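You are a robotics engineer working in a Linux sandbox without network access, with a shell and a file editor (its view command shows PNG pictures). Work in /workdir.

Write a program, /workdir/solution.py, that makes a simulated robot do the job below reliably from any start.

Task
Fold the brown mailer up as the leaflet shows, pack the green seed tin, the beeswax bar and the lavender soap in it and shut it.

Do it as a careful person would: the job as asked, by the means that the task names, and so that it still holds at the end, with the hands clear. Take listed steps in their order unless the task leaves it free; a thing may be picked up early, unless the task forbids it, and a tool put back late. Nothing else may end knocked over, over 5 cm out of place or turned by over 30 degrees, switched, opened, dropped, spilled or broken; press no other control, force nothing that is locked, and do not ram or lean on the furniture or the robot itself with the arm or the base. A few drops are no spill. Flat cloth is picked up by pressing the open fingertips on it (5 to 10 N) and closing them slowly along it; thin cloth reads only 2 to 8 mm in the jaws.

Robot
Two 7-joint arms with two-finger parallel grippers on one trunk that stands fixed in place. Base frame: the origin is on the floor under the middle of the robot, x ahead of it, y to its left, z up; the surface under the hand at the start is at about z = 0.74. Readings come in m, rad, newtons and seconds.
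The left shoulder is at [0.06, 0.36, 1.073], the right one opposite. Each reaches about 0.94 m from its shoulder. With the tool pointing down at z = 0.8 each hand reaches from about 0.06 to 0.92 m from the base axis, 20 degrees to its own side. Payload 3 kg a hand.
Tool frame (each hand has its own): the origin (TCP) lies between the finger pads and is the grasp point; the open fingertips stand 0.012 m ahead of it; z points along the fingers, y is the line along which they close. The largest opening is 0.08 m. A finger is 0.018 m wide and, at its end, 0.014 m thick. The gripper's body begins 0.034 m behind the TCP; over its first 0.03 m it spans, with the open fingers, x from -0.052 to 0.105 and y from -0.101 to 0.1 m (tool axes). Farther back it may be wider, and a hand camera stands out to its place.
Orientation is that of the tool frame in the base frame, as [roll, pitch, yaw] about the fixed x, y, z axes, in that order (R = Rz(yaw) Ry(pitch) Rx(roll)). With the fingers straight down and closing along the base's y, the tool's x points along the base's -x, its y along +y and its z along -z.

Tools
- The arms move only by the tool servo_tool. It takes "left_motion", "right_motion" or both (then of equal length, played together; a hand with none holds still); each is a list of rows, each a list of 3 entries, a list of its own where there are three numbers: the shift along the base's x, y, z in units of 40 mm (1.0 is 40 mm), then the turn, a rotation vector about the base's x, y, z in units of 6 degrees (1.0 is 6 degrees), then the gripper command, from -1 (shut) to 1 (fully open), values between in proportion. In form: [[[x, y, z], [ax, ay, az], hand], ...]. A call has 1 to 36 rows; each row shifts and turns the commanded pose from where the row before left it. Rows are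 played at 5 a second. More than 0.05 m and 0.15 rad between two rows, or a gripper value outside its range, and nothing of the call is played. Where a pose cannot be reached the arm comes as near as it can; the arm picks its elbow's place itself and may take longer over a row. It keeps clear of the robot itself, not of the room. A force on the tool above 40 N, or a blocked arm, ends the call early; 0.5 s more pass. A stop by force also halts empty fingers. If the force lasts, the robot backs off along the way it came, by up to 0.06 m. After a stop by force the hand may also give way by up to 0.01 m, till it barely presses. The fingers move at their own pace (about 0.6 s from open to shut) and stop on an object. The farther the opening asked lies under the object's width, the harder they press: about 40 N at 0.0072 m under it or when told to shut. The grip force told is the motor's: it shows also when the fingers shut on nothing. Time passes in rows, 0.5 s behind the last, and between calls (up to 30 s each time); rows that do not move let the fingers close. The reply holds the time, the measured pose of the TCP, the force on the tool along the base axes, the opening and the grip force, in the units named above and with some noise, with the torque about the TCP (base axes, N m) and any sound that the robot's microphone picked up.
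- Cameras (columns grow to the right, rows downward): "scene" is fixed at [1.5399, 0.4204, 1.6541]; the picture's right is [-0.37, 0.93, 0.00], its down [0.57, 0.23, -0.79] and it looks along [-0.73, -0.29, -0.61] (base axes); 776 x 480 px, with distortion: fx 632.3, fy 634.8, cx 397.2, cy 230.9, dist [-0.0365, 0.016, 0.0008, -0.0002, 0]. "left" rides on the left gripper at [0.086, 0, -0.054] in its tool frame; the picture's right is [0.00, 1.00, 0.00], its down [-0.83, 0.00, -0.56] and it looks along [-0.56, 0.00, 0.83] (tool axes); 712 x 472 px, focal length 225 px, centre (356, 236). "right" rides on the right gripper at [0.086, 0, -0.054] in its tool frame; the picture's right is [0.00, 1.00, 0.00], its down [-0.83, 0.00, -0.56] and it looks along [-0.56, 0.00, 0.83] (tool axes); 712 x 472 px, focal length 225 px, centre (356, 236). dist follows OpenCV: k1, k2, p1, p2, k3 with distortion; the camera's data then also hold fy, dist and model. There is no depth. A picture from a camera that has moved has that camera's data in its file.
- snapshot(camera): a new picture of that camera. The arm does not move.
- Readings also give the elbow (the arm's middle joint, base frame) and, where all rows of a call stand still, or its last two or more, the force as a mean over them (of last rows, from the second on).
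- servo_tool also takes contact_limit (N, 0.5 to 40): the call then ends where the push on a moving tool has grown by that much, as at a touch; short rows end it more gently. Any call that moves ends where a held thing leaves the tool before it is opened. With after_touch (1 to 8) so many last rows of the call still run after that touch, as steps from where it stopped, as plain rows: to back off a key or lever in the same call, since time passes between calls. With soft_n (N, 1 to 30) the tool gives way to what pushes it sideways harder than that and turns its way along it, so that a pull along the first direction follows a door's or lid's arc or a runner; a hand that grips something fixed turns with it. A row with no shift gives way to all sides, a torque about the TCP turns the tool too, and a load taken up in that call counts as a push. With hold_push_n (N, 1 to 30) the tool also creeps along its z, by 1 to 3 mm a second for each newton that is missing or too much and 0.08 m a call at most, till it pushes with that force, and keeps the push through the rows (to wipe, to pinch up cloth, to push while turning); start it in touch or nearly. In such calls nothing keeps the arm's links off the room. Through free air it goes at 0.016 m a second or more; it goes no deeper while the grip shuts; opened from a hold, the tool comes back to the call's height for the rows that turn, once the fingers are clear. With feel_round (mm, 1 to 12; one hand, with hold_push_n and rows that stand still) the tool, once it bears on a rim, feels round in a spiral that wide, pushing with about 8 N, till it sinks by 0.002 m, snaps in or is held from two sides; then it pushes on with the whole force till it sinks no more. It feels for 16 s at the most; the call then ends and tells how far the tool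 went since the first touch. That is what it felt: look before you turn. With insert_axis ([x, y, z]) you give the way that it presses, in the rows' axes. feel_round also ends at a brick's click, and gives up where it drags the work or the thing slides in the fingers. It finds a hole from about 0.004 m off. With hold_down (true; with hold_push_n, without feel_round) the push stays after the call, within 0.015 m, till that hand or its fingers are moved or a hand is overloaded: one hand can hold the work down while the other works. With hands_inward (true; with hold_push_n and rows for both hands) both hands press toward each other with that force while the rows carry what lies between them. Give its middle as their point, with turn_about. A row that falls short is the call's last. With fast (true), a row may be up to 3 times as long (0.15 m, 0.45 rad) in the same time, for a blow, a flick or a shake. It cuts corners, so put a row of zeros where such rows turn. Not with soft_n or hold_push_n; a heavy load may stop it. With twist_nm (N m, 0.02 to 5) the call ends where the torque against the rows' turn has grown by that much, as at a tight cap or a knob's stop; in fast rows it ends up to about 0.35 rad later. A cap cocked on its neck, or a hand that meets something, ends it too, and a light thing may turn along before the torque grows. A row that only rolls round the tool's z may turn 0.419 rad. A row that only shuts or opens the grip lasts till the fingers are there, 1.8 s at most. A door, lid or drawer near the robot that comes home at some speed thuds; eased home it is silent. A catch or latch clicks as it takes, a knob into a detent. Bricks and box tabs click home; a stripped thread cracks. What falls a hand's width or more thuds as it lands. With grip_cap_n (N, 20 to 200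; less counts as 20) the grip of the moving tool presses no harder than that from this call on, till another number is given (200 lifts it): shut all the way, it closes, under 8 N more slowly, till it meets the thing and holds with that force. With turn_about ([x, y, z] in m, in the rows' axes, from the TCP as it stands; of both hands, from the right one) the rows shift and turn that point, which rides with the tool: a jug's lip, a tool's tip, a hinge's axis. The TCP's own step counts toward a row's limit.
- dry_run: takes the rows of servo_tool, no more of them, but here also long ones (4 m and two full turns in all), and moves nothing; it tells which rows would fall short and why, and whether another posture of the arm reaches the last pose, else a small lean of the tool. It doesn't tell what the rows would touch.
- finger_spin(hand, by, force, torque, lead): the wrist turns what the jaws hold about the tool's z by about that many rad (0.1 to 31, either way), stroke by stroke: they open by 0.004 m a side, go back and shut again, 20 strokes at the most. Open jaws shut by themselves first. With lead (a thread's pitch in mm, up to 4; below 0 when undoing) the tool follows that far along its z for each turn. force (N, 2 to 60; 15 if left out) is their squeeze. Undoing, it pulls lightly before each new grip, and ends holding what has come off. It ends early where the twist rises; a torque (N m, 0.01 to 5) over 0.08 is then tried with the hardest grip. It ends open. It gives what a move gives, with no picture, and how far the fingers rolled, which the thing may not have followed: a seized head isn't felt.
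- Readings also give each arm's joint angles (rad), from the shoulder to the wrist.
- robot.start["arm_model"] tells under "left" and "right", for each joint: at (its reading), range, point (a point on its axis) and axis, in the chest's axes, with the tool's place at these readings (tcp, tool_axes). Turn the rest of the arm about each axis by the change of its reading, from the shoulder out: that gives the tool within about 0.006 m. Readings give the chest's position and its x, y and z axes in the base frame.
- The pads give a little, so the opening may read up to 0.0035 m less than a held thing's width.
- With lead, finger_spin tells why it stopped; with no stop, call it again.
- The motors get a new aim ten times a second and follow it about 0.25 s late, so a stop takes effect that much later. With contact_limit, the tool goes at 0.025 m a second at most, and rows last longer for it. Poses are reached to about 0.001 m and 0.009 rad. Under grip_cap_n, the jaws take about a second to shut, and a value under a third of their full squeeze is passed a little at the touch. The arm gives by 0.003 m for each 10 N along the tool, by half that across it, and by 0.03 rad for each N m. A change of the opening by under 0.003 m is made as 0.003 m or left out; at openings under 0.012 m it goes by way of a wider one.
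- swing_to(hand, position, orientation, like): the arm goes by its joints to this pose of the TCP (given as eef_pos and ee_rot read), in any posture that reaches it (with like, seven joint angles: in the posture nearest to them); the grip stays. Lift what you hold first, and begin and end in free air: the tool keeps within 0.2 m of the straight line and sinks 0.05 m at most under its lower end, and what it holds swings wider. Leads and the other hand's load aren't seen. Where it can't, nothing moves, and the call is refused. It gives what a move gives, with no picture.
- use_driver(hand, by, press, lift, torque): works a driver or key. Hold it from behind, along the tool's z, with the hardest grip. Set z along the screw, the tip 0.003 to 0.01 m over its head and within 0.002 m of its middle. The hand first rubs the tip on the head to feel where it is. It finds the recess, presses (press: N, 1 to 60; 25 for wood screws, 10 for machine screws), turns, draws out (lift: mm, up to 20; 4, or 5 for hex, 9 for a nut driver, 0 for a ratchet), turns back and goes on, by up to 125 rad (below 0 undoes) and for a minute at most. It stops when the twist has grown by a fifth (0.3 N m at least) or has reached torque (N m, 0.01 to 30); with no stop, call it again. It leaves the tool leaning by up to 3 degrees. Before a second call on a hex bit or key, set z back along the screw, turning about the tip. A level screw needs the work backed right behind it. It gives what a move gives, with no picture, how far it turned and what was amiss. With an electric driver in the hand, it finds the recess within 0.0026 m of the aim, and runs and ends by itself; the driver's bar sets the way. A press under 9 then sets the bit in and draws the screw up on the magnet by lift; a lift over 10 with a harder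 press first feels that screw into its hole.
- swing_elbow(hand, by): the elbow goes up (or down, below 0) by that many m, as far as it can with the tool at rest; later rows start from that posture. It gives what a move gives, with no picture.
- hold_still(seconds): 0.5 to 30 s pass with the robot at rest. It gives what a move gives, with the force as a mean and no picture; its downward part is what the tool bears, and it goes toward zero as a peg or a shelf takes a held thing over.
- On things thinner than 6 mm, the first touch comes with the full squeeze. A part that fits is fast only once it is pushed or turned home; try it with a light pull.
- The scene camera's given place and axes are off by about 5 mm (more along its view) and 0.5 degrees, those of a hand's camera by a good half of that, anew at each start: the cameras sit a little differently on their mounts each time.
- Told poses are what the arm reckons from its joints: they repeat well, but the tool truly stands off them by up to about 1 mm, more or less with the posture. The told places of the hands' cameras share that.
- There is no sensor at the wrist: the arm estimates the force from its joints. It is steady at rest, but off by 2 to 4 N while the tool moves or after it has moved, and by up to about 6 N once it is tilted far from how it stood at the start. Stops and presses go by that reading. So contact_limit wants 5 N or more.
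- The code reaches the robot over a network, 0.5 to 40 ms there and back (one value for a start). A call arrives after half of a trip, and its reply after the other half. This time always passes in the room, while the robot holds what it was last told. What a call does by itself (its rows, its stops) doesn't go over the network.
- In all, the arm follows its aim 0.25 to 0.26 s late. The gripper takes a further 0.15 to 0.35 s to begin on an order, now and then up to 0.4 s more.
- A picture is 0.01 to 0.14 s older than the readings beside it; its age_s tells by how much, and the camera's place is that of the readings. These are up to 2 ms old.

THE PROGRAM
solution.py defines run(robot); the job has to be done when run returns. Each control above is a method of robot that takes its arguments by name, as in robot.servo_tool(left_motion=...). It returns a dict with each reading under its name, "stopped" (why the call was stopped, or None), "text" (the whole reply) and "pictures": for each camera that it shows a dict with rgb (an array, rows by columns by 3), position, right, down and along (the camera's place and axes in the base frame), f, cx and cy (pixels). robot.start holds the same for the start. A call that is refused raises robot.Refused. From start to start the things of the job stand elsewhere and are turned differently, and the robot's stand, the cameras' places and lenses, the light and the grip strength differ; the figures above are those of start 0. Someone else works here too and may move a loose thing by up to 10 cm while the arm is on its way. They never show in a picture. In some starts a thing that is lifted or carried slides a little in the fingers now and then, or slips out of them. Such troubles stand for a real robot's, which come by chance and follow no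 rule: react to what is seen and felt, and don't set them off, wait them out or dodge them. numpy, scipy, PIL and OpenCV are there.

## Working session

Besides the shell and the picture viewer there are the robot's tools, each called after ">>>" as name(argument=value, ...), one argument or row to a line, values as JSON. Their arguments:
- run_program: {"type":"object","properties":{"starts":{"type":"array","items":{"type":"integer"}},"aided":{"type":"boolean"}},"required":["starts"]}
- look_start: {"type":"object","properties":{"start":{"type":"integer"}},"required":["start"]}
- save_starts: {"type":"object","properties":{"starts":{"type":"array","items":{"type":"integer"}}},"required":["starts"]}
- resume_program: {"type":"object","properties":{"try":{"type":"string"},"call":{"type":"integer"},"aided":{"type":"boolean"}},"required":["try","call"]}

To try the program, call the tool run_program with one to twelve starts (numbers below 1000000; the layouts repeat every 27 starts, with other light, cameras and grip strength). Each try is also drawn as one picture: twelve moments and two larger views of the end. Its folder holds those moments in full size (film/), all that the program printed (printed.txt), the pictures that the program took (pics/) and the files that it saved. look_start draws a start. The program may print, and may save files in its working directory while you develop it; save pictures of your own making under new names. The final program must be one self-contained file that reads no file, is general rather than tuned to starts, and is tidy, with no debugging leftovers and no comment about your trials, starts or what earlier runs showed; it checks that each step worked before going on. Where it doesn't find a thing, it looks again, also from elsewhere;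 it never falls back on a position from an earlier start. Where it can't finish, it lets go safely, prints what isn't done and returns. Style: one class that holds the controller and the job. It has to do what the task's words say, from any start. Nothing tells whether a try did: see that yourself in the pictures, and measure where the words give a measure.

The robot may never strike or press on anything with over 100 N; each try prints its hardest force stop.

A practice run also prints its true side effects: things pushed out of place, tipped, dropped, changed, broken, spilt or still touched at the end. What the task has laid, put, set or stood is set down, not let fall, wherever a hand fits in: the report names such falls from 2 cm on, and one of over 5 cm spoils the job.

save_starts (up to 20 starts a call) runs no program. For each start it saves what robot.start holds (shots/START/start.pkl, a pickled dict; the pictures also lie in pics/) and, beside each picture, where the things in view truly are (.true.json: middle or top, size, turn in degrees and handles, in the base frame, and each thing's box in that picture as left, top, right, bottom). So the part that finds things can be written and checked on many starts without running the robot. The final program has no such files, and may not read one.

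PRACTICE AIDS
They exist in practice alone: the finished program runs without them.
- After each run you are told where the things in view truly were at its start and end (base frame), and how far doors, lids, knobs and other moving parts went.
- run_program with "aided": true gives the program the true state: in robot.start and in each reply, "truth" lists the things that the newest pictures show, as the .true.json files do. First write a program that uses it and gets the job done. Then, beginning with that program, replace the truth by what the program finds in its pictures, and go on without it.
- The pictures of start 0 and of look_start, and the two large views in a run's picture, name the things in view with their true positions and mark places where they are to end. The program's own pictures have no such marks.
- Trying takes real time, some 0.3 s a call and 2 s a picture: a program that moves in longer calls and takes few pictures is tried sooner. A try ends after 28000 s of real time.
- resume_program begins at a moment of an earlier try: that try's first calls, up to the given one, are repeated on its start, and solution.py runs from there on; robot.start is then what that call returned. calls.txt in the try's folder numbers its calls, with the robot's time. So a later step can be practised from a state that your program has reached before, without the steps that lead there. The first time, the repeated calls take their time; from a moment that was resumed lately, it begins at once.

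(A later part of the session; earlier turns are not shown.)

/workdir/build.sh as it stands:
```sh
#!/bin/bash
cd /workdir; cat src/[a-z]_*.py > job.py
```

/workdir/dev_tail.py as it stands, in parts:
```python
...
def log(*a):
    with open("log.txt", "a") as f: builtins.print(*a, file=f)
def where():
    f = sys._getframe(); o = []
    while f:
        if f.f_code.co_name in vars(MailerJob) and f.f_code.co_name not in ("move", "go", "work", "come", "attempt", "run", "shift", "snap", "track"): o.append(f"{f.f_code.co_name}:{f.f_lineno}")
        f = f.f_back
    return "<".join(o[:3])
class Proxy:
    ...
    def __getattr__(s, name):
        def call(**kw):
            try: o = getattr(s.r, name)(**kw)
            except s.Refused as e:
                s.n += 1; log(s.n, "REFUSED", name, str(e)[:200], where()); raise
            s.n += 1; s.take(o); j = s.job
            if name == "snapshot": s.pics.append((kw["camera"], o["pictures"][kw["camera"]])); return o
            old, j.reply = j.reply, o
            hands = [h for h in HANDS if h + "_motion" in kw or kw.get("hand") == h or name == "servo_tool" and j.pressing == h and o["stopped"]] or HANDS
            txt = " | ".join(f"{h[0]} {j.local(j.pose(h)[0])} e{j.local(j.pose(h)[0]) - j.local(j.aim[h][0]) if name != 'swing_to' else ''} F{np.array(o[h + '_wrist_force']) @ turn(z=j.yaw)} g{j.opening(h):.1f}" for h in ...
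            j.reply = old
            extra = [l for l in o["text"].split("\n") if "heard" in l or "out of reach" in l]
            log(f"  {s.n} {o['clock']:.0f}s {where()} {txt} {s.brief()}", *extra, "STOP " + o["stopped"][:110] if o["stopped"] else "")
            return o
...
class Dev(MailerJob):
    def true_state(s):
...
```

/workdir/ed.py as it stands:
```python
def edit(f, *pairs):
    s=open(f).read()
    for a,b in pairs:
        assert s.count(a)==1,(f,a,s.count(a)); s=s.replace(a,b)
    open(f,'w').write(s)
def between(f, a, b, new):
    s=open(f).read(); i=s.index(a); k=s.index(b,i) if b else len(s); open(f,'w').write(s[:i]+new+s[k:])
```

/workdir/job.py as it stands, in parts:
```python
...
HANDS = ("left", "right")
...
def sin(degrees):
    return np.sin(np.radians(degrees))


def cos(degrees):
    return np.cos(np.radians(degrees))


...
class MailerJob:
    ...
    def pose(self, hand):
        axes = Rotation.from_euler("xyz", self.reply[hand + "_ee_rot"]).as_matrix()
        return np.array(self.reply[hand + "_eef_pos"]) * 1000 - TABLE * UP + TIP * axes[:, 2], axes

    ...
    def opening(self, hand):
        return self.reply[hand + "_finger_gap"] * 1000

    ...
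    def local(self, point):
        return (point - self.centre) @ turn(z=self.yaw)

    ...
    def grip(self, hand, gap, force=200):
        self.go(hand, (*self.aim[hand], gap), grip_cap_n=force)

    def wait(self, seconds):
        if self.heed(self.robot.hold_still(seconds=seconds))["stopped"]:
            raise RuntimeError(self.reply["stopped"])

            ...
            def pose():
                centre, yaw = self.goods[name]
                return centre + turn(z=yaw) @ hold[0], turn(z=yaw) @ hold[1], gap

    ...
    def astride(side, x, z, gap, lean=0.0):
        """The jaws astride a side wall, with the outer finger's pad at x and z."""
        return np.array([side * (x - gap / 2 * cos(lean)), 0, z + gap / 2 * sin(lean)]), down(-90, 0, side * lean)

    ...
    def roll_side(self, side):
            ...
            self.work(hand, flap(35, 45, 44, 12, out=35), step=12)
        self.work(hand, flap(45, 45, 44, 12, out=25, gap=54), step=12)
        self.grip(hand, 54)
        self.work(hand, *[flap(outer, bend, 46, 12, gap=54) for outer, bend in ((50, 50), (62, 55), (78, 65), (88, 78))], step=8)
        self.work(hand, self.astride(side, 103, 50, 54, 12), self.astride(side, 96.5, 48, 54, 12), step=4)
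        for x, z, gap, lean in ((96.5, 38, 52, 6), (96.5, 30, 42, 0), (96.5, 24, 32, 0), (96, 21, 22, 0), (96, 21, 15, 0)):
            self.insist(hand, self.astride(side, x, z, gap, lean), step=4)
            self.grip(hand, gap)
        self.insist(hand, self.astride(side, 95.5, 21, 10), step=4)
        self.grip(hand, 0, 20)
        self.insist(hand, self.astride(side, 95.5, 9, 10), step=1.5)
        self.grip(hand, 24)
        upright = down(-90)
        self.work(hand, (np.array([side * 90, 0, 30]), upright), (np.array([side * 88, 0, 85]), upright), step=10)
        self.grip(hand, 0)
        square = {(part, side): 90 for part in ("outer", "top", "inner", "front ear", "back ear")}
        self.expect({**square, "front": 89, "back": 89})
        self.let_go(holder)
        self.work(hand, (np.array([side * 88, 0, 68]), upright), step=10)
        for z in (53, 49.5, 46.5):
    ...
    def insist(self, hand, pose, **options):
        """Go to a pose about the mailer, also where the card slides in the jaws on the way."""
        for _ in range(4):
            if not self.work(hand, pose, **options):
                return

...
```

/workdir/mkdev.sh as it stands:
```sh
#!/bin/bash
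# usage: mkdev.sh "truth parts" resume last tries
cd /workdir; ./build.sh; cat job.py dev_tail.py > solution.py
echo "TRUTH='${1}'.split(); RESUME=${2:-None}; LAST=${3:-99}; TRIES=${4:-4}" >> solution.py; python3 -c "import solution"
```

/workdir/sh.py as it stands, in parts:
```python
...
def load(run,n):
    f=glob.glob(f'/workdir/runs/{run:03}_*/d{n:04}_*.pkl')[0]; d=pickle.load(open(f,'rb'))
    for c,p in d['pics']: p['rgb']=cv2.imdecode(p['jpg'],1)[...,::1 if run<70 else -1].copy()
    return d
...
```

```bash
cd /workdir && for r in 077_start62 074_start0; do echo "#### $r"; grep -n "TROUBLE\|STOP" runs/$r/log.txt | cut -c1-150 | head -12; sed -n '/== step 9/,/== ok locking/p' runs/$r/log.txt | grep -v "LOOK\|travel\|take_hold\|let_go" | cut -c1-170 | sed -n '6,70p'; done
```

```text
#### 077_start62
24:  24 37s set_down:1079<clear_table:1106<tried:1844 l [241.2 -81.2   6.1] e[0.2 0.2 2.1] F[-0.3 -0.4  1.6] g33.4  STOP stopped in row 4 (left hand):
38:  38 59s set_down:1079<clear_table:1106<tried:1844 l [260.8   8.1   7. ] e[0.4 0.5 1.8] F[ 0.  -0.4  1.3] g42.6  STOP stopped in row 4 (left hand):
146:  171 278s crease_back:1507<tried:1844 r [ 60.4 -53.1  37.2] e[0.4 0.7 1.8] F[-0.6  0.9  0.2] g2.7 fw=85 tilt=0 STOP stopped in row 6 (right hand)
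147:TROUBLE RuntimeError('stopped in row 6 (right hand): the force on the tool passed its limit at 40 N (the readings are from after the stop); the co
175:  200 328s fold_walls:1530<tried:1844 l [ 3.1 30.1 37.5] e[ 3.1 12.6 16.5] F[-0.7  3.7  6.5] g0.0 | r [ -8.5 -23.9   6.2] e[ 1.5 -1.9  8. ] F[-0.6
294:  332 616s insist:1675<roll_side:1651<tried:1844 l [-85.7   0.2  20.9] e[ 2.8  0.2 -0.1] F[0.8 0.4 1.8] g21.9 lwt=92 liw=71 STOP stopped in row 1 
341:  382 692s grip:450<roll_side:1652<tried:1844 r [88.9  1.  20.3] e[ 0.4  1.  -0.7] F[-0.8 -1.4 -0.2] g14.9 rwt=70 riw=106 y=184 STOP stopped in ro
  368 673s roll_side:1642<tried:1844 r [174.5   0.2  89.9] e[-0.7  0.2 -0.5] F[-2.7 -0.7  0. ] g0.0 row=51 rwt=36 riw=2 
  369 674s roll_side:1646<tried:1844 r [201.3   0.2  84.4] e[-0.3  0.2 -0.4] F[ 0.2 -0.4 -1.1] g53.9  
  370 675s grip:450<roll_side:1647<tried:1844 r [201.2   0.   84.5] e[-0.4  0.  -0.3] F[ 0.2 -0.5 -1.1] g53.9  
  371 679s roll_side:1648<tried:1844 r [84.4  0.9 69.7] e[-0.6  0.9  0.2] F[ 2.7 -1.   0.6] g53.7 row=91 rwt=62 riw=7 
  372 681s roll_side:1649<tried:1844 r [69.8  0.3 53.8] e[-0.3  0.3  0.2] F[2.5 0.1 1.7] g53.9 rwt=83 riw=9 
  373 683s insist:1675<roll_side:1651<tried:1844 r [70.   1.2 41.2] e[-0.7  1.2  0.4] F[-1.  -1.   2.1] g54.0 rwt=98 riw=11 
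  374 684s grip:450<roll_side:1652<tried:1844 r [71.   1.3 41.5] e[0.4 1.3 0.8] F[-0.2 -0.5  1.1] g51.2  
  375 685s insist:1675<roll_side:1651<tried:1844 r [75.5  1.3 30.5] e[0.  1.3 0.5] F[-1.  -0.2  3.3] g51.2 rbe=96 riw=29 
  376 686s grip:450<roll_side:1652<tried:1844 r [75.6  1.1 30.3] e[0.1 1.1 0.3] F[-2.8 -1.2  1.9] g42.3 riw=33 
  377 687s insist:1675<roll_side:1651<tried:1844 r [81.   1.1 24.6] e[0.5 1.1 0.6] F[-2.2 -0.9  1.5] g42.3 rfe=95 rbe=95 riw=44 
  378 688s grip:450<roll_side:1652<tried:1844 r [80.5  0.9 23.9] e[ 0.   0.9 -0.1] F[-2.2 -0.6  0.9] g32.6 riw=49 
  379 689s insist:1675<roll_side:1651<tried:1844 r [84.2  1.3 21.5] e[-0.8  1.3  0.5] F[-2.8 -0.7 -0.8] g32.6 rbe=93 riw=56 
  380 690s grip:450<roll_side:1652<tried:1844 r [84.5  1.3 21.1] e[-0.5  1.3  0.1] F[-2.4 -2.2 -0.3] g22.7 rfe=89 rbe=89 row=89 riw=63 
  381 691s insist:1675<roll_side:1651<tried:1844 r [86.6  0.5 21.5] e[-1.9  0.5  0.5] F[-5.9 -0.7 -0.5] g22.6 y=181 
  382 692s grip:450<roll_side:1652<tried:1844 r [88.9  1.  20.3] e[ 0.4  1.  -0.7] F[-0.8 -1.4 -0.2] g14.9 rwt=70 riw=106 y=184 STOP stopped in row 1 (right hand): the he
  383 693s insist:1675<roll_side:1653<tried:1844 r [90.4  0.3 21. ] e[-0.1  0.3  0. ] F[-2.1  0.1 -0.7] g15.1  
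  384 694s grip:450<roll_side:1654<tried:1844 r [90.1  0.  20.9] e[-0.4  0.  -0.1] F[-1.3  0.5 -0.4] g9.3 riw=109 
  385 696s insist:1675<roll_side:1655<tried:1844 r [89.6  0.4 20.7] e[-0.9  0.4 11.7] F[ 3.9 -7.4 19.6] g9.3  
  386 698s grip:450<roll_side:1656<tried:1844 r [89.7  0.4 20.6] e[-0.8  0.4 11.6] F[-0.9  0.6 -0.8] g24.3  
  387 701s roll_side:1658<tried:1844 r [88.1 -0.5 85.5] e[ 0.1 -0.5  0.5] F[ 0.4 -1.2 -1.1] g24.3  
  388 702s grip:450<roll_side:1659<tried:1844 r [88.1 -0.4 85.5] e[ 0.1 -0.4  0.5] F[ 0.4 -1.2 -1.2] g0.0  
  392 708s roll_side:1663<tried:1844 r [87.7  0.1 68.4] e[-0.3  0.1  0.4] F[-0.4 -1.3  0.2] g0.0  
  393 710s roll_side:1665<tried:1844 r [86.6  0.3 62. ] e[-1.4  0.3  9. ] F[ 2.2 -6.3 15.2] g0.0  
  394 711s roll_side:1665<tried:1844 r [86.6  0.4 61.9] e[-1.4  0.4 12.4] F[ 2.  -5.8 20.8] g0.0 row=90 
  395 712s roll_side:1665<tried:1844 r [86.4  0.4 61.8] e[-1.6  0.4 15.3] F[ 4.4 -8.8 25.8] g0.0  
  396 714s roll_side:1669<tried:1844 r [ 88.4  -0.3 100. ] e[ 0.4 -0.3  0. ] F[-1.9 -1.1 -1.4] g0.0  
-- locking a side wall: fw=89 bw=89 lid=-23 rfe=90 rbe=90 row=90 rwt=70 riw=108 lfe=89 lbe=89 low=90 lwt=93 liw=86 x=617 y=183 yaw=-90 tinX=345 tinY=-47 barX=298 barY=30 
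  411 734s roll_side:1645<tried:1844 r [199.4   0.4  81.4] e[-0.9  0.4  0.2] F[-0.6  0.9 -0.1] g0.0  
  412 735s roll_side:1646<tried:1844 r [200.7   0.3  85.2] e[-0.9  0.3  0.4] F[ 0.7 -0.4 -1.1] g53.7  
  413 735s grip:450<roll_side:1647<tried:1844 r [200.7   0.3  85.2] e[-0.9  0.3  0.4] F[ 0.7 -0.4 -1.2] g53.7  
  414 740s roll_side:1648<tried:1844 r [84.3 -0.4 70. ] e[-0.8 -0.4  0.5] F[-0.3 -0.4 -0.3] g53.7  
  415 741s roll_side:1649<tried:1844 r [69.5  0.2 53.9] e[-0.6  0.2  0.3] F[ 1.2 -0.9  0.2] g53.7  
  416 743s insist:1675<roll_side:1651<tried:1844 r [69.6  0.6 41.7] e[-1.1  0.6  1. ] F[-0.4 -0.7 -0.7] g53.7  
  417 743s grip:450<roll_side:1652<tried:1844 r [69.9  0.6 41.4] e[-0.8  0.6  0.7] F[-0.2 -0.7 -0.7] g53.7  
  418 744s insist:1675<roll_side:1651<tried:1844 r [74.8  0.2 30.5] e[-0.7  0.2  0.5] F[-1.7 -1.2 -0.2] g53.7 riw=107 
  419 746s grip:450<roll_side:1652<tried:1844 r [74.9  0.3 30.5] e[-0.6  0.3  0.5] F[-1.6 -1.4 -0.2] g41.7  
  420 746s insist:1675<roll_side:1651<tried:1844 r [79.6  0.2 24.1] e[-0.9  0.2  0.1] F[-0.5  0.   0.4] g41.7  
  421 748s grip:450<roll_side:1652<tried:1844 r [79.5  0.2 24.7] e[-1.   0.2  0.7] F[ 0.5  0.4 -0.1] g31.7  
  422 749s insist:1675<roll_side:1651<tried:1844 r [84.7  1.  22.2] e[-0.3  1.   1.2] F[-0.8 -0.9 -0.1] g31.7  
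  423 750s grip:450<roll_side:1652<tried:1844 r [84.3  0.5 22.3] e[-0.7  0.5  1.3] F[-0.7 -0.4 -0.6] g21.7  
  424 750s insist:1675<roll_side:1651<tried:1844 r [87.7  0.6 21.7] e[-0.8  0.6  0.7] F[-0.3 -0.6  0.9] g21.7  
  425 752s grip:450<roll_side:1652<tried:1844 r [87.6  0.7 21.9] e[-0.9  0.7  0.9] F[-0.3 -0.6  1. ] g14.7  
  426 752s insist:1675<roll_side:1653<tried:1844 r [89.2 -0.  21.8] e[-1.3 -0.   0.8] F[-0.7  0.   0.9] g14.9  
  427 754s grip:450<roll_side:1654<tried:1844 r [89.2 -0.1 21.8] e[-1.3 -0.1  0.8] F[-1.8 -1.8 -0.9] g9.3 riw=110 
  428 756s insist:1675<roll_side:1655<tried:1844 r [88.4  0.8 21.3] e[-2.1  0.8 12.3] F[ 4.  -9.9 20.4] g9.3 rwt=72 riw=108 
  429 758s grip:450<roll_side:1656<tried:1844 r [88.8  0.5 21.2] e[-1.7  0.5 12.2] F[ 0.2 -1.8 -0.3] g24.3 rwt=76 riw=104 
  430 760s roll_side:1658<tried:1844 r [87.3 -0.1 86.1] e[-0.7 -0.1  1.1] F[ 0.1 -1.6 -2.1] g24.3  
  431 761s grip:450<roll_side:1659<tried:1844 r [87.4  0.  86.2] e[-0.6  0.   1.2] F[ 0.3 -1.1 -2.1] g0.0  
  435 766s roll_side:1663<tried:1844 r [86.8  0.4 69.1] e[-1.2  0.4  1.1] F[-0.5 -1.8  1.5] g0.0  
  436 769s roll_side:1665<tried:1844 r [85.8  0.8 60.2] e[-2.2  0.8  7.2] F[ 0.1 -4.4 10. ] g0.0 rwt=88 riw=91 heard: click 
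  437 770s roll_side:1669<tried:1844 r [ 87.1  -0.1 100.7] e[-0.9 -0.1  0.7] F[-1.4 -1.7  0.1] g0.0  
-- locking a side wall: fw=89 bw=89 lid=-23 rfe=90 rbe=90 row=90 rwt=88 riw=91 lfe=89 lbe=89 low=90 lwt=93 liw=86 x=618 y=184 yaw=-89 tinX=345 tinY=-47 barX=298 barY=30 s
== ok locking a side wall tries 2 real 310s
#### 074_start0
23:  23 29s clear_table:1053<tried:1777 l [301.1 -87.8  43.3] e[-52.   -0.8  26.9] F[0.1 0.3 0.5] g30.0 soapX=372 soapY=104 STOP stopped in row 7 (lef
24:TROUBLE RuntimeError('stopped in row 7 (left hand): the held thing left the tool; the commanded pose is now the measured one') still_held:1027<clea
47:  49 60s set_down:1032<clear_table:1054<tried:1777 l [353.  -86.5   6.2] e[0.3 0.8 2.2] F[-1.   0.6  1.9] g39.3  STOP stopped in row 4 (left hand):
62:  64 84s set_down:1032<clear_table:1054<tried:1777 r [287.8 155.4   7.1] e[-0.5 -0.1  3.1] F[1.3 0.3 1.4] g33.5  STOP stopped in row 4 (right hand)
76:  78 104s set_down:1032<clear_table:1054<tried:1777 r [-66.6  88.1  12.4] e[-0.6  0.4  5.3] F[-0.4  2.1  1.3] g42.6  STOP stopped in row 4 (right h
89:  91 121s clear_table:1053<tried:1777 r [340.3  84.4  21.8] e[0.7 0.1 5.4] F[-0.4 -0.5  1.2] g27.4 tinX=294 tinY=-58 STOP stopped in row 24 (right 
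90:TROUBLE RuntimeError('stopped in row 24 (right hand): the held thing left the tool; the commanded pose is now the measured one') still_held:1027<cl
114:  122 155s push_round:1361<lay_out:1320<tried:1777 l [139.9 -88.6   0.4] e[ 78.   81.6 -89.9] F[-0.1  0.1 -0.1] g0.6 | r [12.  32.6  4. ] e[-1.7  
115:TROUBLE RuntimeError('stopped in row 11 (left hand): the force on the tool passed its limit at 40 N (the readings are from after the stop); the co
186:  217 282s fold_front:1408<tried:1777 l [-23.2  15.1   8.1] e[1.6 3.1 9.9] F[-1.2  3.8  6.1] g0.1 | r [  32.7 -101.8   28.7] e[  2.7 -73.6   0.1] 
399:  450 754s insist:1605<roll_side:1582<tried:1777 r [89.4 -0.9 20.4] e[-1.1 -0.9 -0.6] F[-0.2 -0.2  1.8] g14.7 rwt=70 riw=105 STOP stopped in row 1
401:  452 756s grip:448<roll_side:1583<tried:1777 r [90.5 -0.4 21.4] e[ 0.  -0.4  0.4] F[ 0.4 -0.8  1.9] g9.2 rwt=73 riw=108 STOP stopped in row 1 (le
  435 735s roll_side:1571<tried:1777 r [174.7  -1.1  89.7] e[-0.5 -1.1 -0.7] F[ 1.2 -2.   0.2] g0.0 row=51 rwt=37 riw=2 
  436 736s roll_side:1575<tried:1777 r [201.3  -1.1  84.4] e[-0.3 -1.1 -0.4] F[ 0.4 -0.7  1.6] g54.5  
  437 737s grip:448<roll_side:1576<tried:1777 r [201.2  -1.   84.4] e[-0.4 -1.  -0.4] F[ 0.3 -0.6  1.6] g54.5  
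  438 741s roll_side:1577<tried:1777 r [85.2 -1.3 69.8] e[ 0.1 -1.3  0.3] F[ 2.6 -1.9  2.9] g54.5 row=91 rwt=63 riw=7 
  439 743s roll_side:1578<tried:1777 r [69.7 -0.8 54. ] e[-0.4 -0.8  0.4] F[ 1.8 -1.3  2. ] g54.5 rwt=84 
  440 744s insist:1605<roll_side:1580<tried:1777 r [70.2 -1.2 40.9] e[-0.4 -1.2  0.2] F[ 0.6 -1.8  3. ] g54.5 rwt=98 riw=11 
  441 745s grip:448<roll_side:1581<tried:1777 r [70.  -1.3 41.4] e[-0.7 -1.3  0.7] F[ 0.3 -2.   3. ] g51.7 y=74 
  442 746s insist:1605<roll_side:1580<tried:1777 r [75.3 -1.3 30.8] e[-0.2 -1.3  0.8] F[ 1.1 -0.8  3.3] g51.5 riw=29 
  443 748s grip:448<roll_side:1581<tried:1777 r [74.8 -1.3 30. ] e[-0.7 -1.3  0. ] F[-0.5 -1.1  2.6] g41.9 rbe=96 riw=33 
  444 748s insist:1605<roll_side:1580<tried:1777 r [80.2 -0.6 24.5] e[-0.3 -0.6  0.5] F[-0.7 -1.2  2.9] g41.6 rfe=96 riw=43 
  445 750s grip:448<roll_side:1581<tried:1777 r [79.7 -0.7 24. ] e[-0.8 -0.7  0. ] F[-0.6 -1.3  2.1] g31.8 rbe=94 riw=48 
  446 750s insist:1605<roll_side:1580<tried:1777 r [84.2 -0.8 21.4] e[-0.8 -0.8  0.4] F[-1.7 -0.4  1.5] g31.9 rfe=94 riw=56 
  447 752s grip:448<roll_side:1581<tried:1777 r [84.4 -0.7 21.6] e[-0.6 -0.7  0.6] F[ 0.3 -0.2  1.5] g23.1 rfe=90 rbe=90 riw=62 
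  448 752s insist:1605<roll_side:1580<tried:1777 r [86.2 -1.9 21.7] e[-2.3 -1.9  0.7] F[-3.5  0.2  2.1] g23.0 row=89 
  449 754s grip:448<roll_side:1581<tried:1777 r [88.1 -1.2 22.3] e[-0.4 -1.2  1.3] F[0.6 0.6 3.4] g15.7 rwt=76 riw=95 
  450 754s insist:1605<roll_side:1582<tried:1777 r [89.4 -0.9 20.4] e[-1.1 -0.9 -0.6] F[-0.2 -0.2  1.8] g14.7 rwt=70 riw=105 STOP stopped in row 1 (right hand): the held 
  451 755s insist:1605<roll_side:1582<tried:1777 r [90.3 -0.8 20.1] e[-0.2 -0.8 -0.9] F[-0.6 -0.8  1.6] g14.8  
  452 756s grip:448<roll_side:1583<tried:1777 r [90.5 -0.4 21.4] e[ 0.  -0.4  0.4] F[ 0.4 -0.8  1.9] g9.2 rwt=73 riw=108 STOP stopped in row 1 (left hand): the force on t
TROUBLE RuntimeError('stopped in row 1 (left hand): the force on the tool passed its limit at 40 N (the readings are from after the stop); the commanded pose is now the m
-- locking a side wall: fw=89 bw=89 lid=-22 rfe=90 rbe=90 row=90 rwt=73 riw=108 lfe=89 lbe=89 low=90 lwt=93 liw=86 x=616 y=75 yaw=-92 tinX=294 tinY=-58 barX=337 barY=-140
  453 757s recover:1756<recover:1899<tried:1777 l [-56.3 -51.7  38.9] e[0. 0. 0.] F[-0.3 -0.8  1.5] g2.9 | r [90.5 -0.4 21.3] e[-0.  -0.  -0.1] F[ 0.3 -1.3  1.9] g9.2  
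  454 758s wait:451<recover:1757<recover:1899 l [-56.4 -51.8  38.9] e[-0. -0. -0.] F[-0.5 -1.   1.6] g2.9 | r [90.5 -0.4 21.3] e[-0.  -0.  -0.1] F[ 0.7 -1.3  1.9] g9.2  
  461 770s rise:445<recover:1768<recover:1899 l [-96.7 -53.2 237.1] e[-0.2 -0.2 -0.9] F[-0.4  0.3  0.2] g0.0  
  462 772s rise:445<recover:1768<recover:1899 r [ 90.4  -0.7 230.7] e[-0.2 -0.3 -0.7] F[ 1.  -0.6  1.1] g0.0  
  477 792s roll_side:1574<tried:1777 r [200.3   0.2  81.3] e[-0.1  0.2  0.1] F[ 1.2 -1.2  1.1] g0.0  
  478 793s roll_side:1575<tried:1777 r [201.1   0.5  85.3] e[-0.5  0.5  0.5] F[ 1.  -1.3  0.7] g54.0  
  479 794s grip:448<roll_side:1576<tried:1777 r [201.1   0.7  85.4] e[-0.5  0.7  0.6] F[ 1.  -1.3  0.7] g54.0  
  480 798s roll_side:1577<tried:1777 r [84.9 -0.1 69.9] e[-0.1 -0.1  0.4] F[ 1.1 -0.6  2.4] g54.0  
  481 800s roll_side:1578<tried:1777 r [70.2 -0.4 54.2] e[ 0.2 -0.4  0.6] F[ 0.7 -0.5  0.8] g54.0  
  482 801s insist:1605<roll_side:1580<tried:1777 r [70.  -0.1 40.9] e[-0.6 -0.1  0.2] F[ 0.7 -0.3  1.1] g54.0  
  483 802s grip:448<roll_side:1581<tried:1777 r [70.3 -0.1 40.8] e[-0.3 -0.1  0.1] F[ 0.8 -0.5  0.7] g51.0  
  484 804s insist:1605<roll_side:1580<tried:1777 r [75.7 -0.  29.9] e[ 0.2 -0.  -0.1] F[0.8 0.  0.8] g51.0  
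  485 805s grip:448<roll_side:1581<tried:1777 r [75.7 -0.1 30.4] e[ 0.2 -0.1  0.4] F[1.  0.  1.3] g42.0  
  486 806s insist:1605<roll_side:1580<tried:1777 r [80.5 -0.  24.2] e[ 0.  -0.   0.2] F[1.3 0.6 2.6] g42.0  
  487 807s grip:448<roll_side:1581<tried:1777 r [80.5 -0.1 24.1] e[ 0.  -0.1  0.1] F[1.3 0.7 2.5] g32.1  
  488 808s insist:1605<roll_side:1580<tried:1777 r [84.6 -0.1 21.3] e[-0.4 -0.1  0.3] F[1.1 0.4 1.7] g32.1  
  489 809s grip:448<roll_side:1581<tried:1777 r [84.7 -0.1 21.3] e[-0.3 -0.1  0.3] F[1.  0.4 1.7] g22.0  
  490 809s insist:1605<roll_side:1580<tried:1777 r [88.4 -0.3 20.8] e[-0.1 -0.3 -0.2] F[ 1.3 -0.2  0.7] g22.0  
  491 810s grip:448<roll_side:1581<tried:1777 r [88.4 -0.3 20.8] e[-0.1 -0.3 -0.2] F[ 1.3 -0.1  0.9] g15.0  
  492 811s insist:1605<roll_side:1582<tried:1777 r [90.4 -0.2 21. ] e[-0.1 -0.2  0. ] F[0.5 0.6 0.3] g15.1 riw=106 
  493 812s grip:448<roll_side:1583<tried:1777 r [90.3 -0.3 21.4] e[-0.2 -0.3  0.4] F[-1.   0.8  0.7] g9.2 riw=110 
  494 814s insist:1605<roll_side:1584<tried:1777 r [89.8  0.5 20.8] e[-0.7  0.5 11.8] F[ 2.4 -6.4 22. ] g9.2  
  495 816s grip:448<roll_side:1585<tried:1777 r [89.9  0.3 20.7] e[-0.6  0.3 11.7] F[ 0.2 -0.1  1. ] g24.2  
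  496 818s roll_side:1587<tried:1777 r [87.5 -0.2 85.3] e[-0.5 -0.2  0.3] F[0.5 0.  1.2] g24.2  
  497 819s grip:448<roll_side:1588<tried:1777 r [87.5 -0.2 85.3] e[-0.5 -0.2  0.3] F[ 0.6 -0.1  1.2] g0.0  
  501 825s roll_side:1592<tried:1777 r [88.   0.1 68.8] e[-0.   0.1  0.8] F[ 1.6 -0.6  1.1] g0.0  
  502 828s roll_side:1594<tried:1777 r [87.2  0.1 62.4] e[-0.8  0.1  9.4] F[ 1.7 -4.  18.2] g0.0  
  503 829s roll_side:1594<tried:1777 r [86.9  0.1 62.3] e[-1.1  0.1 12.8] F[ 2.8 -6.2 23.9] g0.0  
  504 830s roll_side:1594<tried:1777 r [86.9  0.2 62.2] e[-1.1  0.2 15.7] F[ 4.7 -8.9 30.4] g0.0  
  505 831s roll_side:1598<tried:1777 r [ 88.4  -0.6 100. ] e[ 0.4 -0.6  0. ] F[0.7 0.1 0.5] g0.0 riw=108 
-- locking a side wall: fw=90 bw=89 lid=-22 rfe=90 rbe=90 row=90 rwt=70 riw=108 lfe=89 lbe=89 low=90 lwt=93 liw=86 x=616 y=75 yaw=-92 tinX=294 tinY=-58 barX=337 barY=-140
  520 850s roll_side:1574<tried:1777 r [200.4  -0.5  81.4] e[ 0.  -0.5  0.2] F[ 1.4 -1.2  0.7] g0.0  
  521 851s roll_side:1575<tried:1777 r [201.1  -0.6  84.8] e[-0.5 -0.6 -0. ] F[ 1.  -1.5  0.8] g54.0  
  522 852s grip:448<roll_side:1576<tried:1777 r [201.   -0.6  84.8] e[-0.6 -0.6 -0. ] F[ 1.  -1.4  0.7] g54.0  
  523 856s roll_side:1577<tried:1777 r [85.5 -1.  69.9] e[ 0.5 -1.   0.4] F[ 0.  -0.2  0.2] g54.0  
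  524 858s roll_side:1578<tried:1777 r [70.2 -1.2 53.6] e[ 0.1 -1.2 -0. ] F[ 1.  -1.8  1.5] g54.0  
  525 859s insist:1605<roll_side:1580<tried:1777 r [71.2 -0.3 40.9] e[ 0.6 -0.3  0.2] F[ 0.5 -1.5  0.8] g54.0  
  526 860s grip:448<roll_side:1581<tried:1777 r [70.9 -0.4 41. ] e[ 0.2 -0.4  0.3] F[ 1.2 -1.5  0.5] g51.1  
  527 862s insist:1605<roll_side:1580<tried:1777 r [75.8 -0.2 30.3] e[ 0.3 -0.2  0.3] F[ 0.7 -0.2 -0.5] g51.1  
  528 863s grip:448<roll_side:1581<tried:1777 r [75.8 -0.2 30.3] e[ 0.3 -0.2  0.3] F[ 0.6 -0.4 -0.4] g42.1  
  529 864s insist:1605<roll_side:1580<tried:1777 r [80.  -0.5 24.2] e[-0.5 -0.5  0.2] F[0.3 0.6 0. ] g42.1 riw=107 
  530 865s grip:448<roll_side:1581<tried:1777 r [80.1 -0.5 24.4] e[-0.4 -0.5  0.4] F[1.  0.9 0.4] g32.1  
  531 866s insist:1605<roll_side:1580<tried:1777 r [84.7 -0.4 21.9] e[-0.3 -0.4  0.9] F[-0.1 -0.4  1.3] g32.1  
  532 867s grip:448<roll_side:1581<tried:1777 r [84.8 -0.4 21.9] e[-0.2 -0.4  0.9] F[ 0.1 -0.2  1.4] g22.1  
  533 867s insist:1605<roll_side:1580<tried:1777 r [88.6 -0.8 21.5] e[ 0.1 -0.8  0.5] F[-0.5 -0.4  0.9] g22.1  
```

```bash
cd /workdir && cat > lock_tail.py <<'EOF'

def run(robot):
    p = Proxy(robot); j = Dev(p); p.job = j; j.surveyed = []; j.index = -1; j.first = 0; j.base = 0
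    keep, T, j.base = pickle.load(open(f"/workdir/runs/{RESUME[0]}/step{RESUME[1]:02}.pkl", "rb")); vars(j).update(keep); p.T = {**T, **p.T}
    j.pressing = None; j.aim = {h: j.pose(h) for h in HANDS}; j.gap = {h: j.opening(h) for h in HANDS}; j.state = j.true_state()
    side = 1 if RESUME[1] == 9 else -1; hand = "right" if side > 0 else "left"
    def brief(full=False):
        o, t, i = (p.T[f"brown mailer {hand} {n}"]["now"] for n in ("outer wall", "wall top", "inner wall"))
        x = 93.3 + 58 * cos(o) + 6.9 * cos(o + t) + 59.4 * cos(o + t + i); z = 1.5 + 58 * sin(o) + 6.9 * sin(o + t) + 56.4 * sin(o + t + i)
        return f"o{o} t{t} i{i} tab x{x:.2f} z{z:.2f} grip{j.reply[hand + '_grip_force']}"
    p.brief = brief
    log("start", brief(), j.local(j.pose(hand)[0]), j.opening(hand))
    try: experiment(j, hand, side)
    except Exception: log(traceback.format_exc())
EOF
cat > mklock.sh <<'EOF'
#!/bin/bash
# mklock.sh run step expfile
cd /workdir; ./build.sh; cat job.py dev_tail.py lock_tail.py $3 > solution.py
echo "TRUTH=[]; RESUME=('$1',$2); LAST=99; TRIES=4" >> solution.py; python3 -c "import solution"
EOF
chmod +x mklock.sh; cat > /tmp/x1.py <<'EOF'
def experiment(j, hand, side):
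    j.insist(hand, j.astride(side, 96, 21, 15), step=4); j.grip(hand, 15)
    j.insist(hand, j.astride(side, 95.5, 21, 10), step=4)
    j.grip(hand, 0, 20)
    j.wait(1)
    j.insist(hand, j.astride(side, 95.5, 9, 10), step=1.5)
    j.grip(hand, 24)
    for _ in range(4): j.wait(2)
EOF
./mklock.sh 077_start62 9 /tmp/x1.py
```

```text
(no output)
```

>>> resume_program(
  try="077_start62",
  call=384,
  aided=true,
)

```text
start 62: the program ran to its end; ended at 710 s after 11 calls; force stops 2, the hardest at 51 N; side effects: swap box front is still touched; swap box back is still touched; swap box lid is still touched; picture: runs/083_start62/film.png
truly, at the start (base frame, m): brown mailer middle [0.523, 0.143, 0.741], turned -135.0 degrees; green seed tin middle [0.845, 0.244, 0.748], turned 173.0 degrees; brown mailer inside top [0.526, 0.14, 0.743], turned -135.0 degrees; beeswax bar middle [0.805, 0.147, 0.748], turned -176.0 degrees; lavender soap middle [0.285, 0.121, 0.749], turned 9.0 degrees; brown mailer tuck flap middle [0.688, -0.024, 0.741], turned to -0.0 degrees (shut 90.0, open 0.0); brown mailer right lid wing middle [0.562, -0.043, 0.741], turned to 0.0 degrees (shut 90.0, open 0.0); brown mailer lid middle [0.635, 0.03, 0.741], turned to -0.0 degrees (shut 90.0, open 0.0); mailer leaflet middle [0.65, -0.26, 0.873], turned 178.0 degrees; brown mailer left front ear middle [0.547, 0.278, 0.741], turned to -0.0 degrees (shut 90.0, open 0.0); brown mailer back wall middle [0.58, 0.086, 0.741], turned to -0.0 degrees (shut 90.0, open 0.0); brown mailer right back ear middle [0.499, 0.008, 0.741], turned to 0.0 degrees (shut 90.0, open 0.0); brown mailer front wall middle [0.467, 0.2, 0.741], turned to 0.0 degrees (shut 90.0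, open 0.0); brown mailer left lid wing middle [0.709, 0.102, 0.741], turned to 0.0 degrees (shut 90.0, open 0.0); brown mailer left outer wall middle [0.61, 0.229, 0.741], turned to -0.0 degrees (shut 90.0, open 0.0); brown mailer left wall top middle [0.633, 0.252, 0.741], turned to -0.0 degrees (shut 90.0, open 0.0)
truly, at the end (base frame, m): brown mailer middle [0.782, -0.03, 0.786], turned 49.0 degrees; green seed tin middle [0.345, -0.047, 0.748], turned 143.0 degrees; brown mailer inside top [0.78, -0.027, 0.783], turned 49.0 degrees; beeswax bar middle [0.298, 0.03, 0.748], turned -176.0 degrees; lavender soap middle [0.285, 0.121, 0.749], turned 9.0 degrees; brown mailer back wall middle [0.739, 0.008, 0.746], turned to 62.9 degrees (shut 90.0, open 0.0); brown mailer lid middle [0.679, 0.059, 0.746], turned to -11.1 degrees (shut 90.0, open 0.0); brown mailer right back ear middle [0.813, 0.092, 0.745], turned to -1.1 degrees (shut 90.0, open 0.0); brown mailer right lid wing middle [0.746, 0.137, 0.745], turned to 0.0 degrees (shut 90.0, open 0.0); brown mailer right outer wall middle [0.862, 0.063, 0.785], turned to 0.3 degrees (shut 90.0, open 0.0); brown mailer front wall middle [0.793, -0.038, 0.853], turned to 64.2 degrees (shut 90.0, open 0.0); brown mailer tuck flap middle [0.624, 0.107, 0.754], turned to 31.0 degrees (shut 90.0, open 0.0); brown mailer left back ear middle [0.666, -0.078, 0.745], turned to -3.6 degrees (shut 90.0, open 0.0); brown mailer left lid wing middle [0.612, -0.019, 0.747], turned to 0.3 degrees (shut 90.0, open 0.0); brown mailer right wall top middle [0.883, 0.088, 0.785], turned to 0.0 degrees (shut 90.0, open 0.0); brown mailer right front ear middle [0.867, 0.046, 0.852], turned to -1.1 degrees (shut 90.0, open 0.0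)
truly, parts that move: brown mailer tuck flap turns from 90 (shut) to 0 (open) degrees: -0 at the start, -0.8 to 55.8 on the way, 31 at the end; brown mailer right lid wing turns from 90 (shut) to 0 (open) degrees: 0 at the start, 0 to 0 on the way, 0 at the end; brown mailer lid turns from 90 (shut) to 0 (open) degrees: -0 at the start, -58 to 1 on the way, -11.1 at the end; brown mailer left front ear turns from 90 (shut) to 0 (open) degrees: -0 at the start, -1.2 to -0 on the way, -1.1 at the end; brown mailer back wall turns from 90 (shut) to 0 (open) degrees: -0 at the start, -0 to 146.1 on the way, 62.9 at the end; brown mailer right back ear turns from 90 (shut) to 0 (open) degrees: 0 at the start, -24.1 to 0 on the way, -1.1 at the end; brown mailer front wall turns from 90 (shut) to 0 (open) degrees: 0 at the start, 0 to 133 on the way, 64.2 at the end; brown mailer left lid wing turns from 90 (shut) to 0 (open) degrees: 0 at the start, 0 to 0.3 on the way, 0.3 at the end
```

```bash
cd /workdir && d=$(ls -d runs/083*); echo $d; cut -c1-230 $d/log.txt
```

```text
runs/083_start62
start o0.3 t0.4 i0.1 tab x217.59 z2.68 grip26.7 [-6.4 93.6 22.3] 0.0
  1 692s insist:1678 r [88.  -1.8 21.9] e[-0.5 -1.8  0.9] F[-1.2  1.3 -0.9] g0.0 o0.3 t0.0 i0.1 tab x217.60 z2.23 grip26.7 
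  2 693s grip:450 r [88.1 -1.8 21.9] e[-0.4 -1.8  0.9] F[-1.1  1.3 -0.9] g15.0 o0.3 t0.0 i0.1 tab x217.60 z2.23 grip27.4 
  3 694s insist:1678 r [90.1 -1.3 21.4] e[-0.4 -1.3  0.4] F[ 0.6 -0.2 -0.2] g15.0 o0.3 t0.0 i0.1 tab x217.60 z2.23 grip0.0 
  4 695s grip:450 r [89.9 -1.4 22.4] e[-0.6 -1.4  1.4] F[-0.4  0.4 -0.2] g0.0 o0.3 t0.0 i0.1 tab x217.60 z2.23 grip0.0 
  5 697s wait:453 l [ -3.7 248.3  37.8] e[0. 0. 0.] F[-2.7  0.3 -0.4] g0.0 | r [89.9 -1.4 22.4] e[-0.6 -1.4  1.4] F[-0.3  0.4 -0.2] g0.0 o0.3 t0.0 i0.1 tab x217.60 z2.23 grip20.7 
  6 699s insist:1678 r [90.2 -0.7 10.9] e[-0.3 -0.7  1.9] F[-1.   1.3  2.3] g0.0 o0.3 t0.0 i0.1 tab x217.60 z2.23 grip20.3 
  7 700s grip:450 r [90.1 -0.9 10.1] e[-0.4 -0.9  1.1] F[0.2 1.1 2.5] g23.9 o0.3 t0.0 i0.1 tab x217.60 z2.23 grip20.8 
  8 702s wait:453 l [ -3.7 248.3  37.8] e[0. 0. 0.] F[-2.8  0.4 -0.4] g0.0 | r [90.1 -0.9 10.1] e[-0.4 -0.9  1.1] F[-0.   1.1  2.4] g23.9 o0.3 t0.0 i0.1 tab x217.60 z2.23 grip0.2 
  9 705s wait:453 l [ -3.7 248.3  37.8] e[0. 0. 0.] F[-2.7  0.4 -0.5] g0.0 | r [90.1 -0.9 10.1] e[-0.4 -0.9  1.1] F[-0.   1.1  2.5] g23.9 o0.3 t0.0 i0.1 tab x217.60 z2.23 grip0.1 
  10 708s wait:453 l [ -3.7 248.3  37.8] e[0. 0. 0.] F[-2.7  0.4 -0.4] g0.0 | r [90.1 -0.9 10.1] e[-0.4 -0.9  1.1] F[-0.1  1.1  2.4] g23.9 o0.3 t0.0 i0.1 tab x217.60 z2.23 grip0.1 
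  11 710s wait:453 l [ -3.7 248.3  37.8] e[0. 0. 0.] F[-2.7  0.4 -0.4] g0.0 | r [90.1 -0.9 10.2] e[-0.4 -0.9  1.2] F[-0.2  1.1  2.4] g23.9 o0.3 t0.0 i0.1 tab x217.60 z2.23 grip0.1 
```

```bash
cd /workdir
cat > /tmp/e3.py <<'EOF'
from ed import edit
edit("src/f_fold.py",
 ('''        self.insist(hand, self.astride(side, 95.5, 21, 10), step=4)
        self.grip(hand, 0, 20)
        self.insist(hand, self.astride(side, 95.5, 9, 10), step=1.5)
''','''        # The palm bears on the wall while the jaws shut, so that the tab cannot skip over its slot.
        self.insist(hand, self.astride(side, 95.5, 21, 10), step=4)
        self.insist(hand, self.astride(side, 95.5, 11, 10), step=2)
        self.grip(hand, 0, 20)
        self.insist(hand, self.astride(side, 95.5, 4, 10), step=1.5)
'''))
edit("dev_tail.py",
 ('''            log(f"  {s.n} {o['clock']:.0f}s {where()} {txt} {s.brief()}", *extra,''',
  '''            if "roll_side" in where() and len(hands) == 1 and j.pose(hands[0])[0][2] < 64:
                o_, t_, i_ = (s.T.get(f"brown mailer {hands[0]} {n}", {"now": 0})["now"] for n in ("outer wall", "wall top", "inner wall"))
                if i_ > 55: extra.append(f"[o{o_} t{t_} i{i_} x{93.3 + 58 * cos(o_) + 6.9 * cos(o_ + t_) + 59.4 * cos(o_ + t_ + i_):.2f} z{1.5 + 58 * sin(o_) + 6.9 * sin(o_ + t_) + 56.4 * sin(o_ + t_ + i_):.2f}]")
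            log(f"  {s.n} {o['clock']:.0f}s {where()} {txt} {s.brief()}", *extra,'''))
EOF
PYTHONPATH=.:$PYTHONPATH python3 /tmp/e3.py && ./mkdev.sh "" None 9 3 && grep -n "palm" solution.py
```

```text
1656:        # The palm bears on the wall while the jaws shut, so that the tab cannot skip over its slot.
```

>>> run_program(
  starts=[116,62],
  aided=true,
)

```text
start 116: the program ran to its end; ended at 811 s after 458 calls; force stops 2, the hardest at 40 N; side effects: none; picture: runs/084_start116/film.png
truly, at the start (base frame, m): brown mailer middle [0.523, 0.143, 0.741], turned -135.0 degrees; green seed tin middle [0.846, 0.244, 0.748], turned 173.0 degrees; brown mailer inside top [0.526, 0.14, 0.743], turned -135.0 degrees; beeswax bar middle [0.805, 0.146, 0.748], turned -177.0 degrees; lavender soap middle [0.285, 0.121, 0.749], turned 9.0 degrees; brown mailer right back ear middle [0.499, 0.008, 0.741], turned to 0.0 degrees (shut 90.0, open 0.0); brown mailer right lid wing middle [0.562, -0.043, 0.741], turned to 0.0 degrees (shut 90.0, open 0.0); brown mailer right wall top middle [0.413, 0.034, 0.741], turned to -0.0 degrees (shut 90.0, open 0.0); brown mailer right inner wall middle [0.391, 0.012, 0.741], turned to -0.0 degrees (shut 90.0, open 0.0); brown mailer right outer wall middle [0.436, 0.057, 0.741], turned to -0.0 degrees (shut 90.0, open 0.0); brown mailer back wall middle [0.58, 0.086, 0.741], turned to -0.0 degrees (shut 90.0, open 0.0); mailer leaflet middle [0.65, -0.26, 0.873], turned 178.0 degrees; brown mailer lid middle [0.635, 0.03, 0.741], turned to -0.0 degrees (shut 90.0, open 0.0); brown mailer right front ear middle [0.388, 0.12, 0.741], turned to -0.0 degrees (shut 90.0, open 0.0); brown mailer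 tuck flap middle [0.688, -0.024, 0.741], turned to -0.0 degrees (shut 90.0, open 0.0); brown mailer left front ear middle [0.547, 0.278, 0.741], turned to -0.0 degrees (shut 90.0, open 0.0)
truly, at the end (base frame, m): brown mailer middle [0.614, 0.181, 0.741], turned -92.0 degrees; green seed tin middle [0.334, -0.054, 0.748], turned 144.0 degrees; brown mailer inside top [0.618, 0.181, 0.743], turned -92.0 degrees; beeswax bar middle [0.291, 0.029, 0.748], turned -177.0 degrees; lavender soap middle [0.285, 0.121, 0.749], turned 9.0 degrees; brown mailer right lid wing middle [0.683, 0.075, 0.845], turned to -1.1 degrees (shut 90.0, open 0.0); brown mailer left lid wing middle [0.691, 0.281, 0.846], turned to 0.3 degrees (shut 90.0, open 0.0); brown mailer right wall top middle [0.611, 0.091, 0.8], turned to 89.3 degrees (shut 90.0, open 0.0); brown mailer left wall top middle [0.618, 0.271, 0.799], turned to 91.2 degrees (shut 90.0, open 0.0); brown mailer tuck flap middle [0.718, 0.177, 0.914], turned to -1.2 degrees (shut 90.0, open 0.0); brown mailer right outer wall middle [0.61, 0.088, 0.771], turned to 89.5 degrees (shut 90.0, open 0.0); brown mailer left outer wall middle [0.618, 0.275, 0.771], turned to 89.5 degrees (shut 90.0, open 0.0); brown mailer right inner wall middle [0.611, 0.095, 0.771], turned to 90.0 degrees (shut 90.0, open 0.0); brown mailer left inner wall middle [0.618, 0.268, 0.771], turned to 88.0 degrees (shut 90.0, open 0.0); brown mailer lid middle [0.687, 0.178, 0.845], turned to -23.0 degrees (shut 90.0, open 0.0); mailer leaflet middle [0.65, -0.26, 0.873], turned 178.0 degrees
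truly, parts that move: brown mailer right back ear turns from 90 (shut) to 0 (open) degrees: 0 at the start, -50.3 to 163.9 on the way, 89.9 at the end; brown mailer right lid wing turns from 90 (shut) to 0 (open) degrees: 0 at the start, -1.2 to 0.2 on the way, -1.1 at the end; brown mailer right wall top turns from 90 (shut) to 0 (open) degrees: -0 at the start, -0 to 98.8 on the way, 89.3 at the end; brown mailer right inner wall turns from 90 (shut) to 0 (open) degrees: -0 at the start, -0 to 106.7 on the way, 90 at the end; brown mailer right outer wall turns from 90 (shut) to 0 (open) degrees: -0 at the start, -0 to 90.6 on the way, 89.5 at the end; brown mailer back wall turns from 90 (shut) to 0 (open) degrees: -0 at the start, -0 to 153.9 on the way, 89.2 at the end; brown mailer lid turns from 90 (shut) to 0 (open) degrees: -0 at the start, -50.9 to 37.2 on the way, -23 at the end; brown mailer right front ear turns from 90 (shut) to 0 (open) degrees: -0 at the start, -21.1 to 164.8 on the way, 90 at the end
Not done: folding the right wing, folding the left wing, folding the tuck flap, packing the green seed tin, packing the beeswax bar, packing the lavender soap, shutting the lid

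start 62: the program ran to its end; ended at 712 s after 402 calls; force stops 1, the hardest at 40 N; side effects: none; picture: runs/084_start62/film.png
truly, at the start (base frame, m): brown mailer middle [0.523, 0.143, 0.741], turned -135.0 degrees; green seed tin middle [0.845, 0.244, 0.748], turned 173.0 degrees; brown mailer inside top [0.526, 0.14, 0.743], turned -135.0 degrees; beeswax bar middle [0.805, 0.147, 0.748], turned -176.0 degrees; lavender soap middle [0.285, 0.121, 0.749], turned 9.0 degrees; brown mailer tuck flap middle [0.688, -0.024, 0.741], turned to -0.0 degrees (shut 90.0, open 0.0); brown mailer right lid wing middle [0.562, -0.043, 0.741], turned to 0.0 degrees (shut 90.0, open 0.0); brown mailer lid middle [0.635, 0.03, 0.741], turned to -0.0 degrees (shut 90.0, open 0.0); mailer leaflet middle [0.65, -0.26, 0.873], turned 178.0 degrees; brown mailer left front ear middle [0.547, 0.278, 0.741], turned to -0.0 degrees (shut 90.0, open 0.0); brown mailer back wall middle [0.58, 0.086, 0.741], turned to -0.0 degrees (shut 90.0, open 0.0); brown mailer right back ear middle [0.499, 0.008, 0.741], turned to 0.0 degrees (shut 90.0, open 0.0); brown mailer front wall middle [0.467, 0.2, 0.741], turned to 0.0 degrees (shut 90.0, open 0.0); brown mailer left lid wing middle [0.709, 0.102, 0.741], turned to 0.0 degrees (shut 90.0, open 0.0); brown mailer left outer wall middle [0.61, 0.229, 0.741], turned to -0.0 degrees (shut 90.0, open 0.0); brown mailer left wall top middle [0.633, 0.252, 0.741], turned to -0.0 degrees (shut 90.0, open 0.0)
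truly, at the end (base frame, m): brown mailer middle [0.618, 0.179, 0.741], turned -91.0 degrees; green seed tin middle [0.346, -0.048, 0.748], turned 143.0 degrees; brown mailer inside top [0.622, 0.179, 0.743], turned -91.0 degrees; beeswax bar middle [0.298, 0.03, 0.748], turned -176.0 degrees; lavender soap middle [0.285, 0.121, 0.749], turned 9.0 degrees; brown mailer right lid wing middle [0.688, 0.075, 0.846], turned to -0.9 degrees (shut 90.0, open 0.0); brown mailer left lid wing middle [0.689, 0.281, 0.846], turned to 0.4 degrees (shut 90.0, open 0.0); brown mailer right wall top middle [0.617, 0.089, 0.8], turned to 88.7 degrees (shut 90.0, open 0.0); brown mailer left wall top middle [0.619, 0.269, 0.799], turned to 91.4 degrees (shut 90.0, open 0.0); brown mailer tuck flap middle [0.716, 0.178, 0.916], turned to -1.2 degrees (shut 90.0, open 0.0); brown mailer right outer wall middle [0.617, 0.085, 0.771], turned to 89.5 degrees (shut 90.0, open 0.0); brown mailer left outer wall middle [0.619, 0.273, 0.771], turned to 89.5 degrees (shut 90.0, open 0.0); brown mailer right inner wall middle [0.617, 0.093, 0.771], turned to 90.6 degrees (shut 90.0, open 0.0); brown mailer left inner wall middle [0.619, 0.265, 0.771], turned to 87.9 degrees (shut 90.0, open 0.0); brown mailer lid middle [0.688, 0.178, 0.846], turned to -20.7 degrees (shut 90.0, open 0.0); mailer leaflet middle [0.65, -0.26, 0.873], turned 178.0 degrees
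truly, parts that move: brown mailer tuck flap turns from 90 (shut) to 0 (open) degrees: -0 at the start, -1.3 to -0 on the way, -1.2 at the end; brown mailer right lid wing turns from 90 (shut) to 0 (open) degrees: 0 at the start, -1 to 0 on the way, -0.9 at the end; brown mailer lid turns from 90 (shut) to 0 (open) degrees: -0 at the start, -46.9 to 1 on the way, -20.7 at the end; brown mailer left front ear turns from 90 (shut) to 0 (open) degrees: -0 at the start, -20 to 161.4 on the way, 89.4 at the end; brown mailer back wall turns from 90 (shut) to 0 (open) degrees: -0 at the start, -0 to 153.1 on the way, 89.3 at the end; brown mailer right back ear turns from 90 (shut) to 0 (open) degrees: 0 at the start, -47.2 to 165.8 on the way, 89.9 at the end; brown mailer front wall turns from 90 (shut) to 0 (open) degrees: 0 at the start, 0 to 145.2 on the way, 89.3 at the end; brown mailer left lid wing turns from 90 (shut) to 0 (open) degrees: 0 at the start, 0 to 0.4 on the way, 0.4 at the end
Not done: folding the right wing, folding the left wing, folding the tuck flap, packing the green seed tin, packing the beeswax bar, packing the lavender soap, shutting the lid
```

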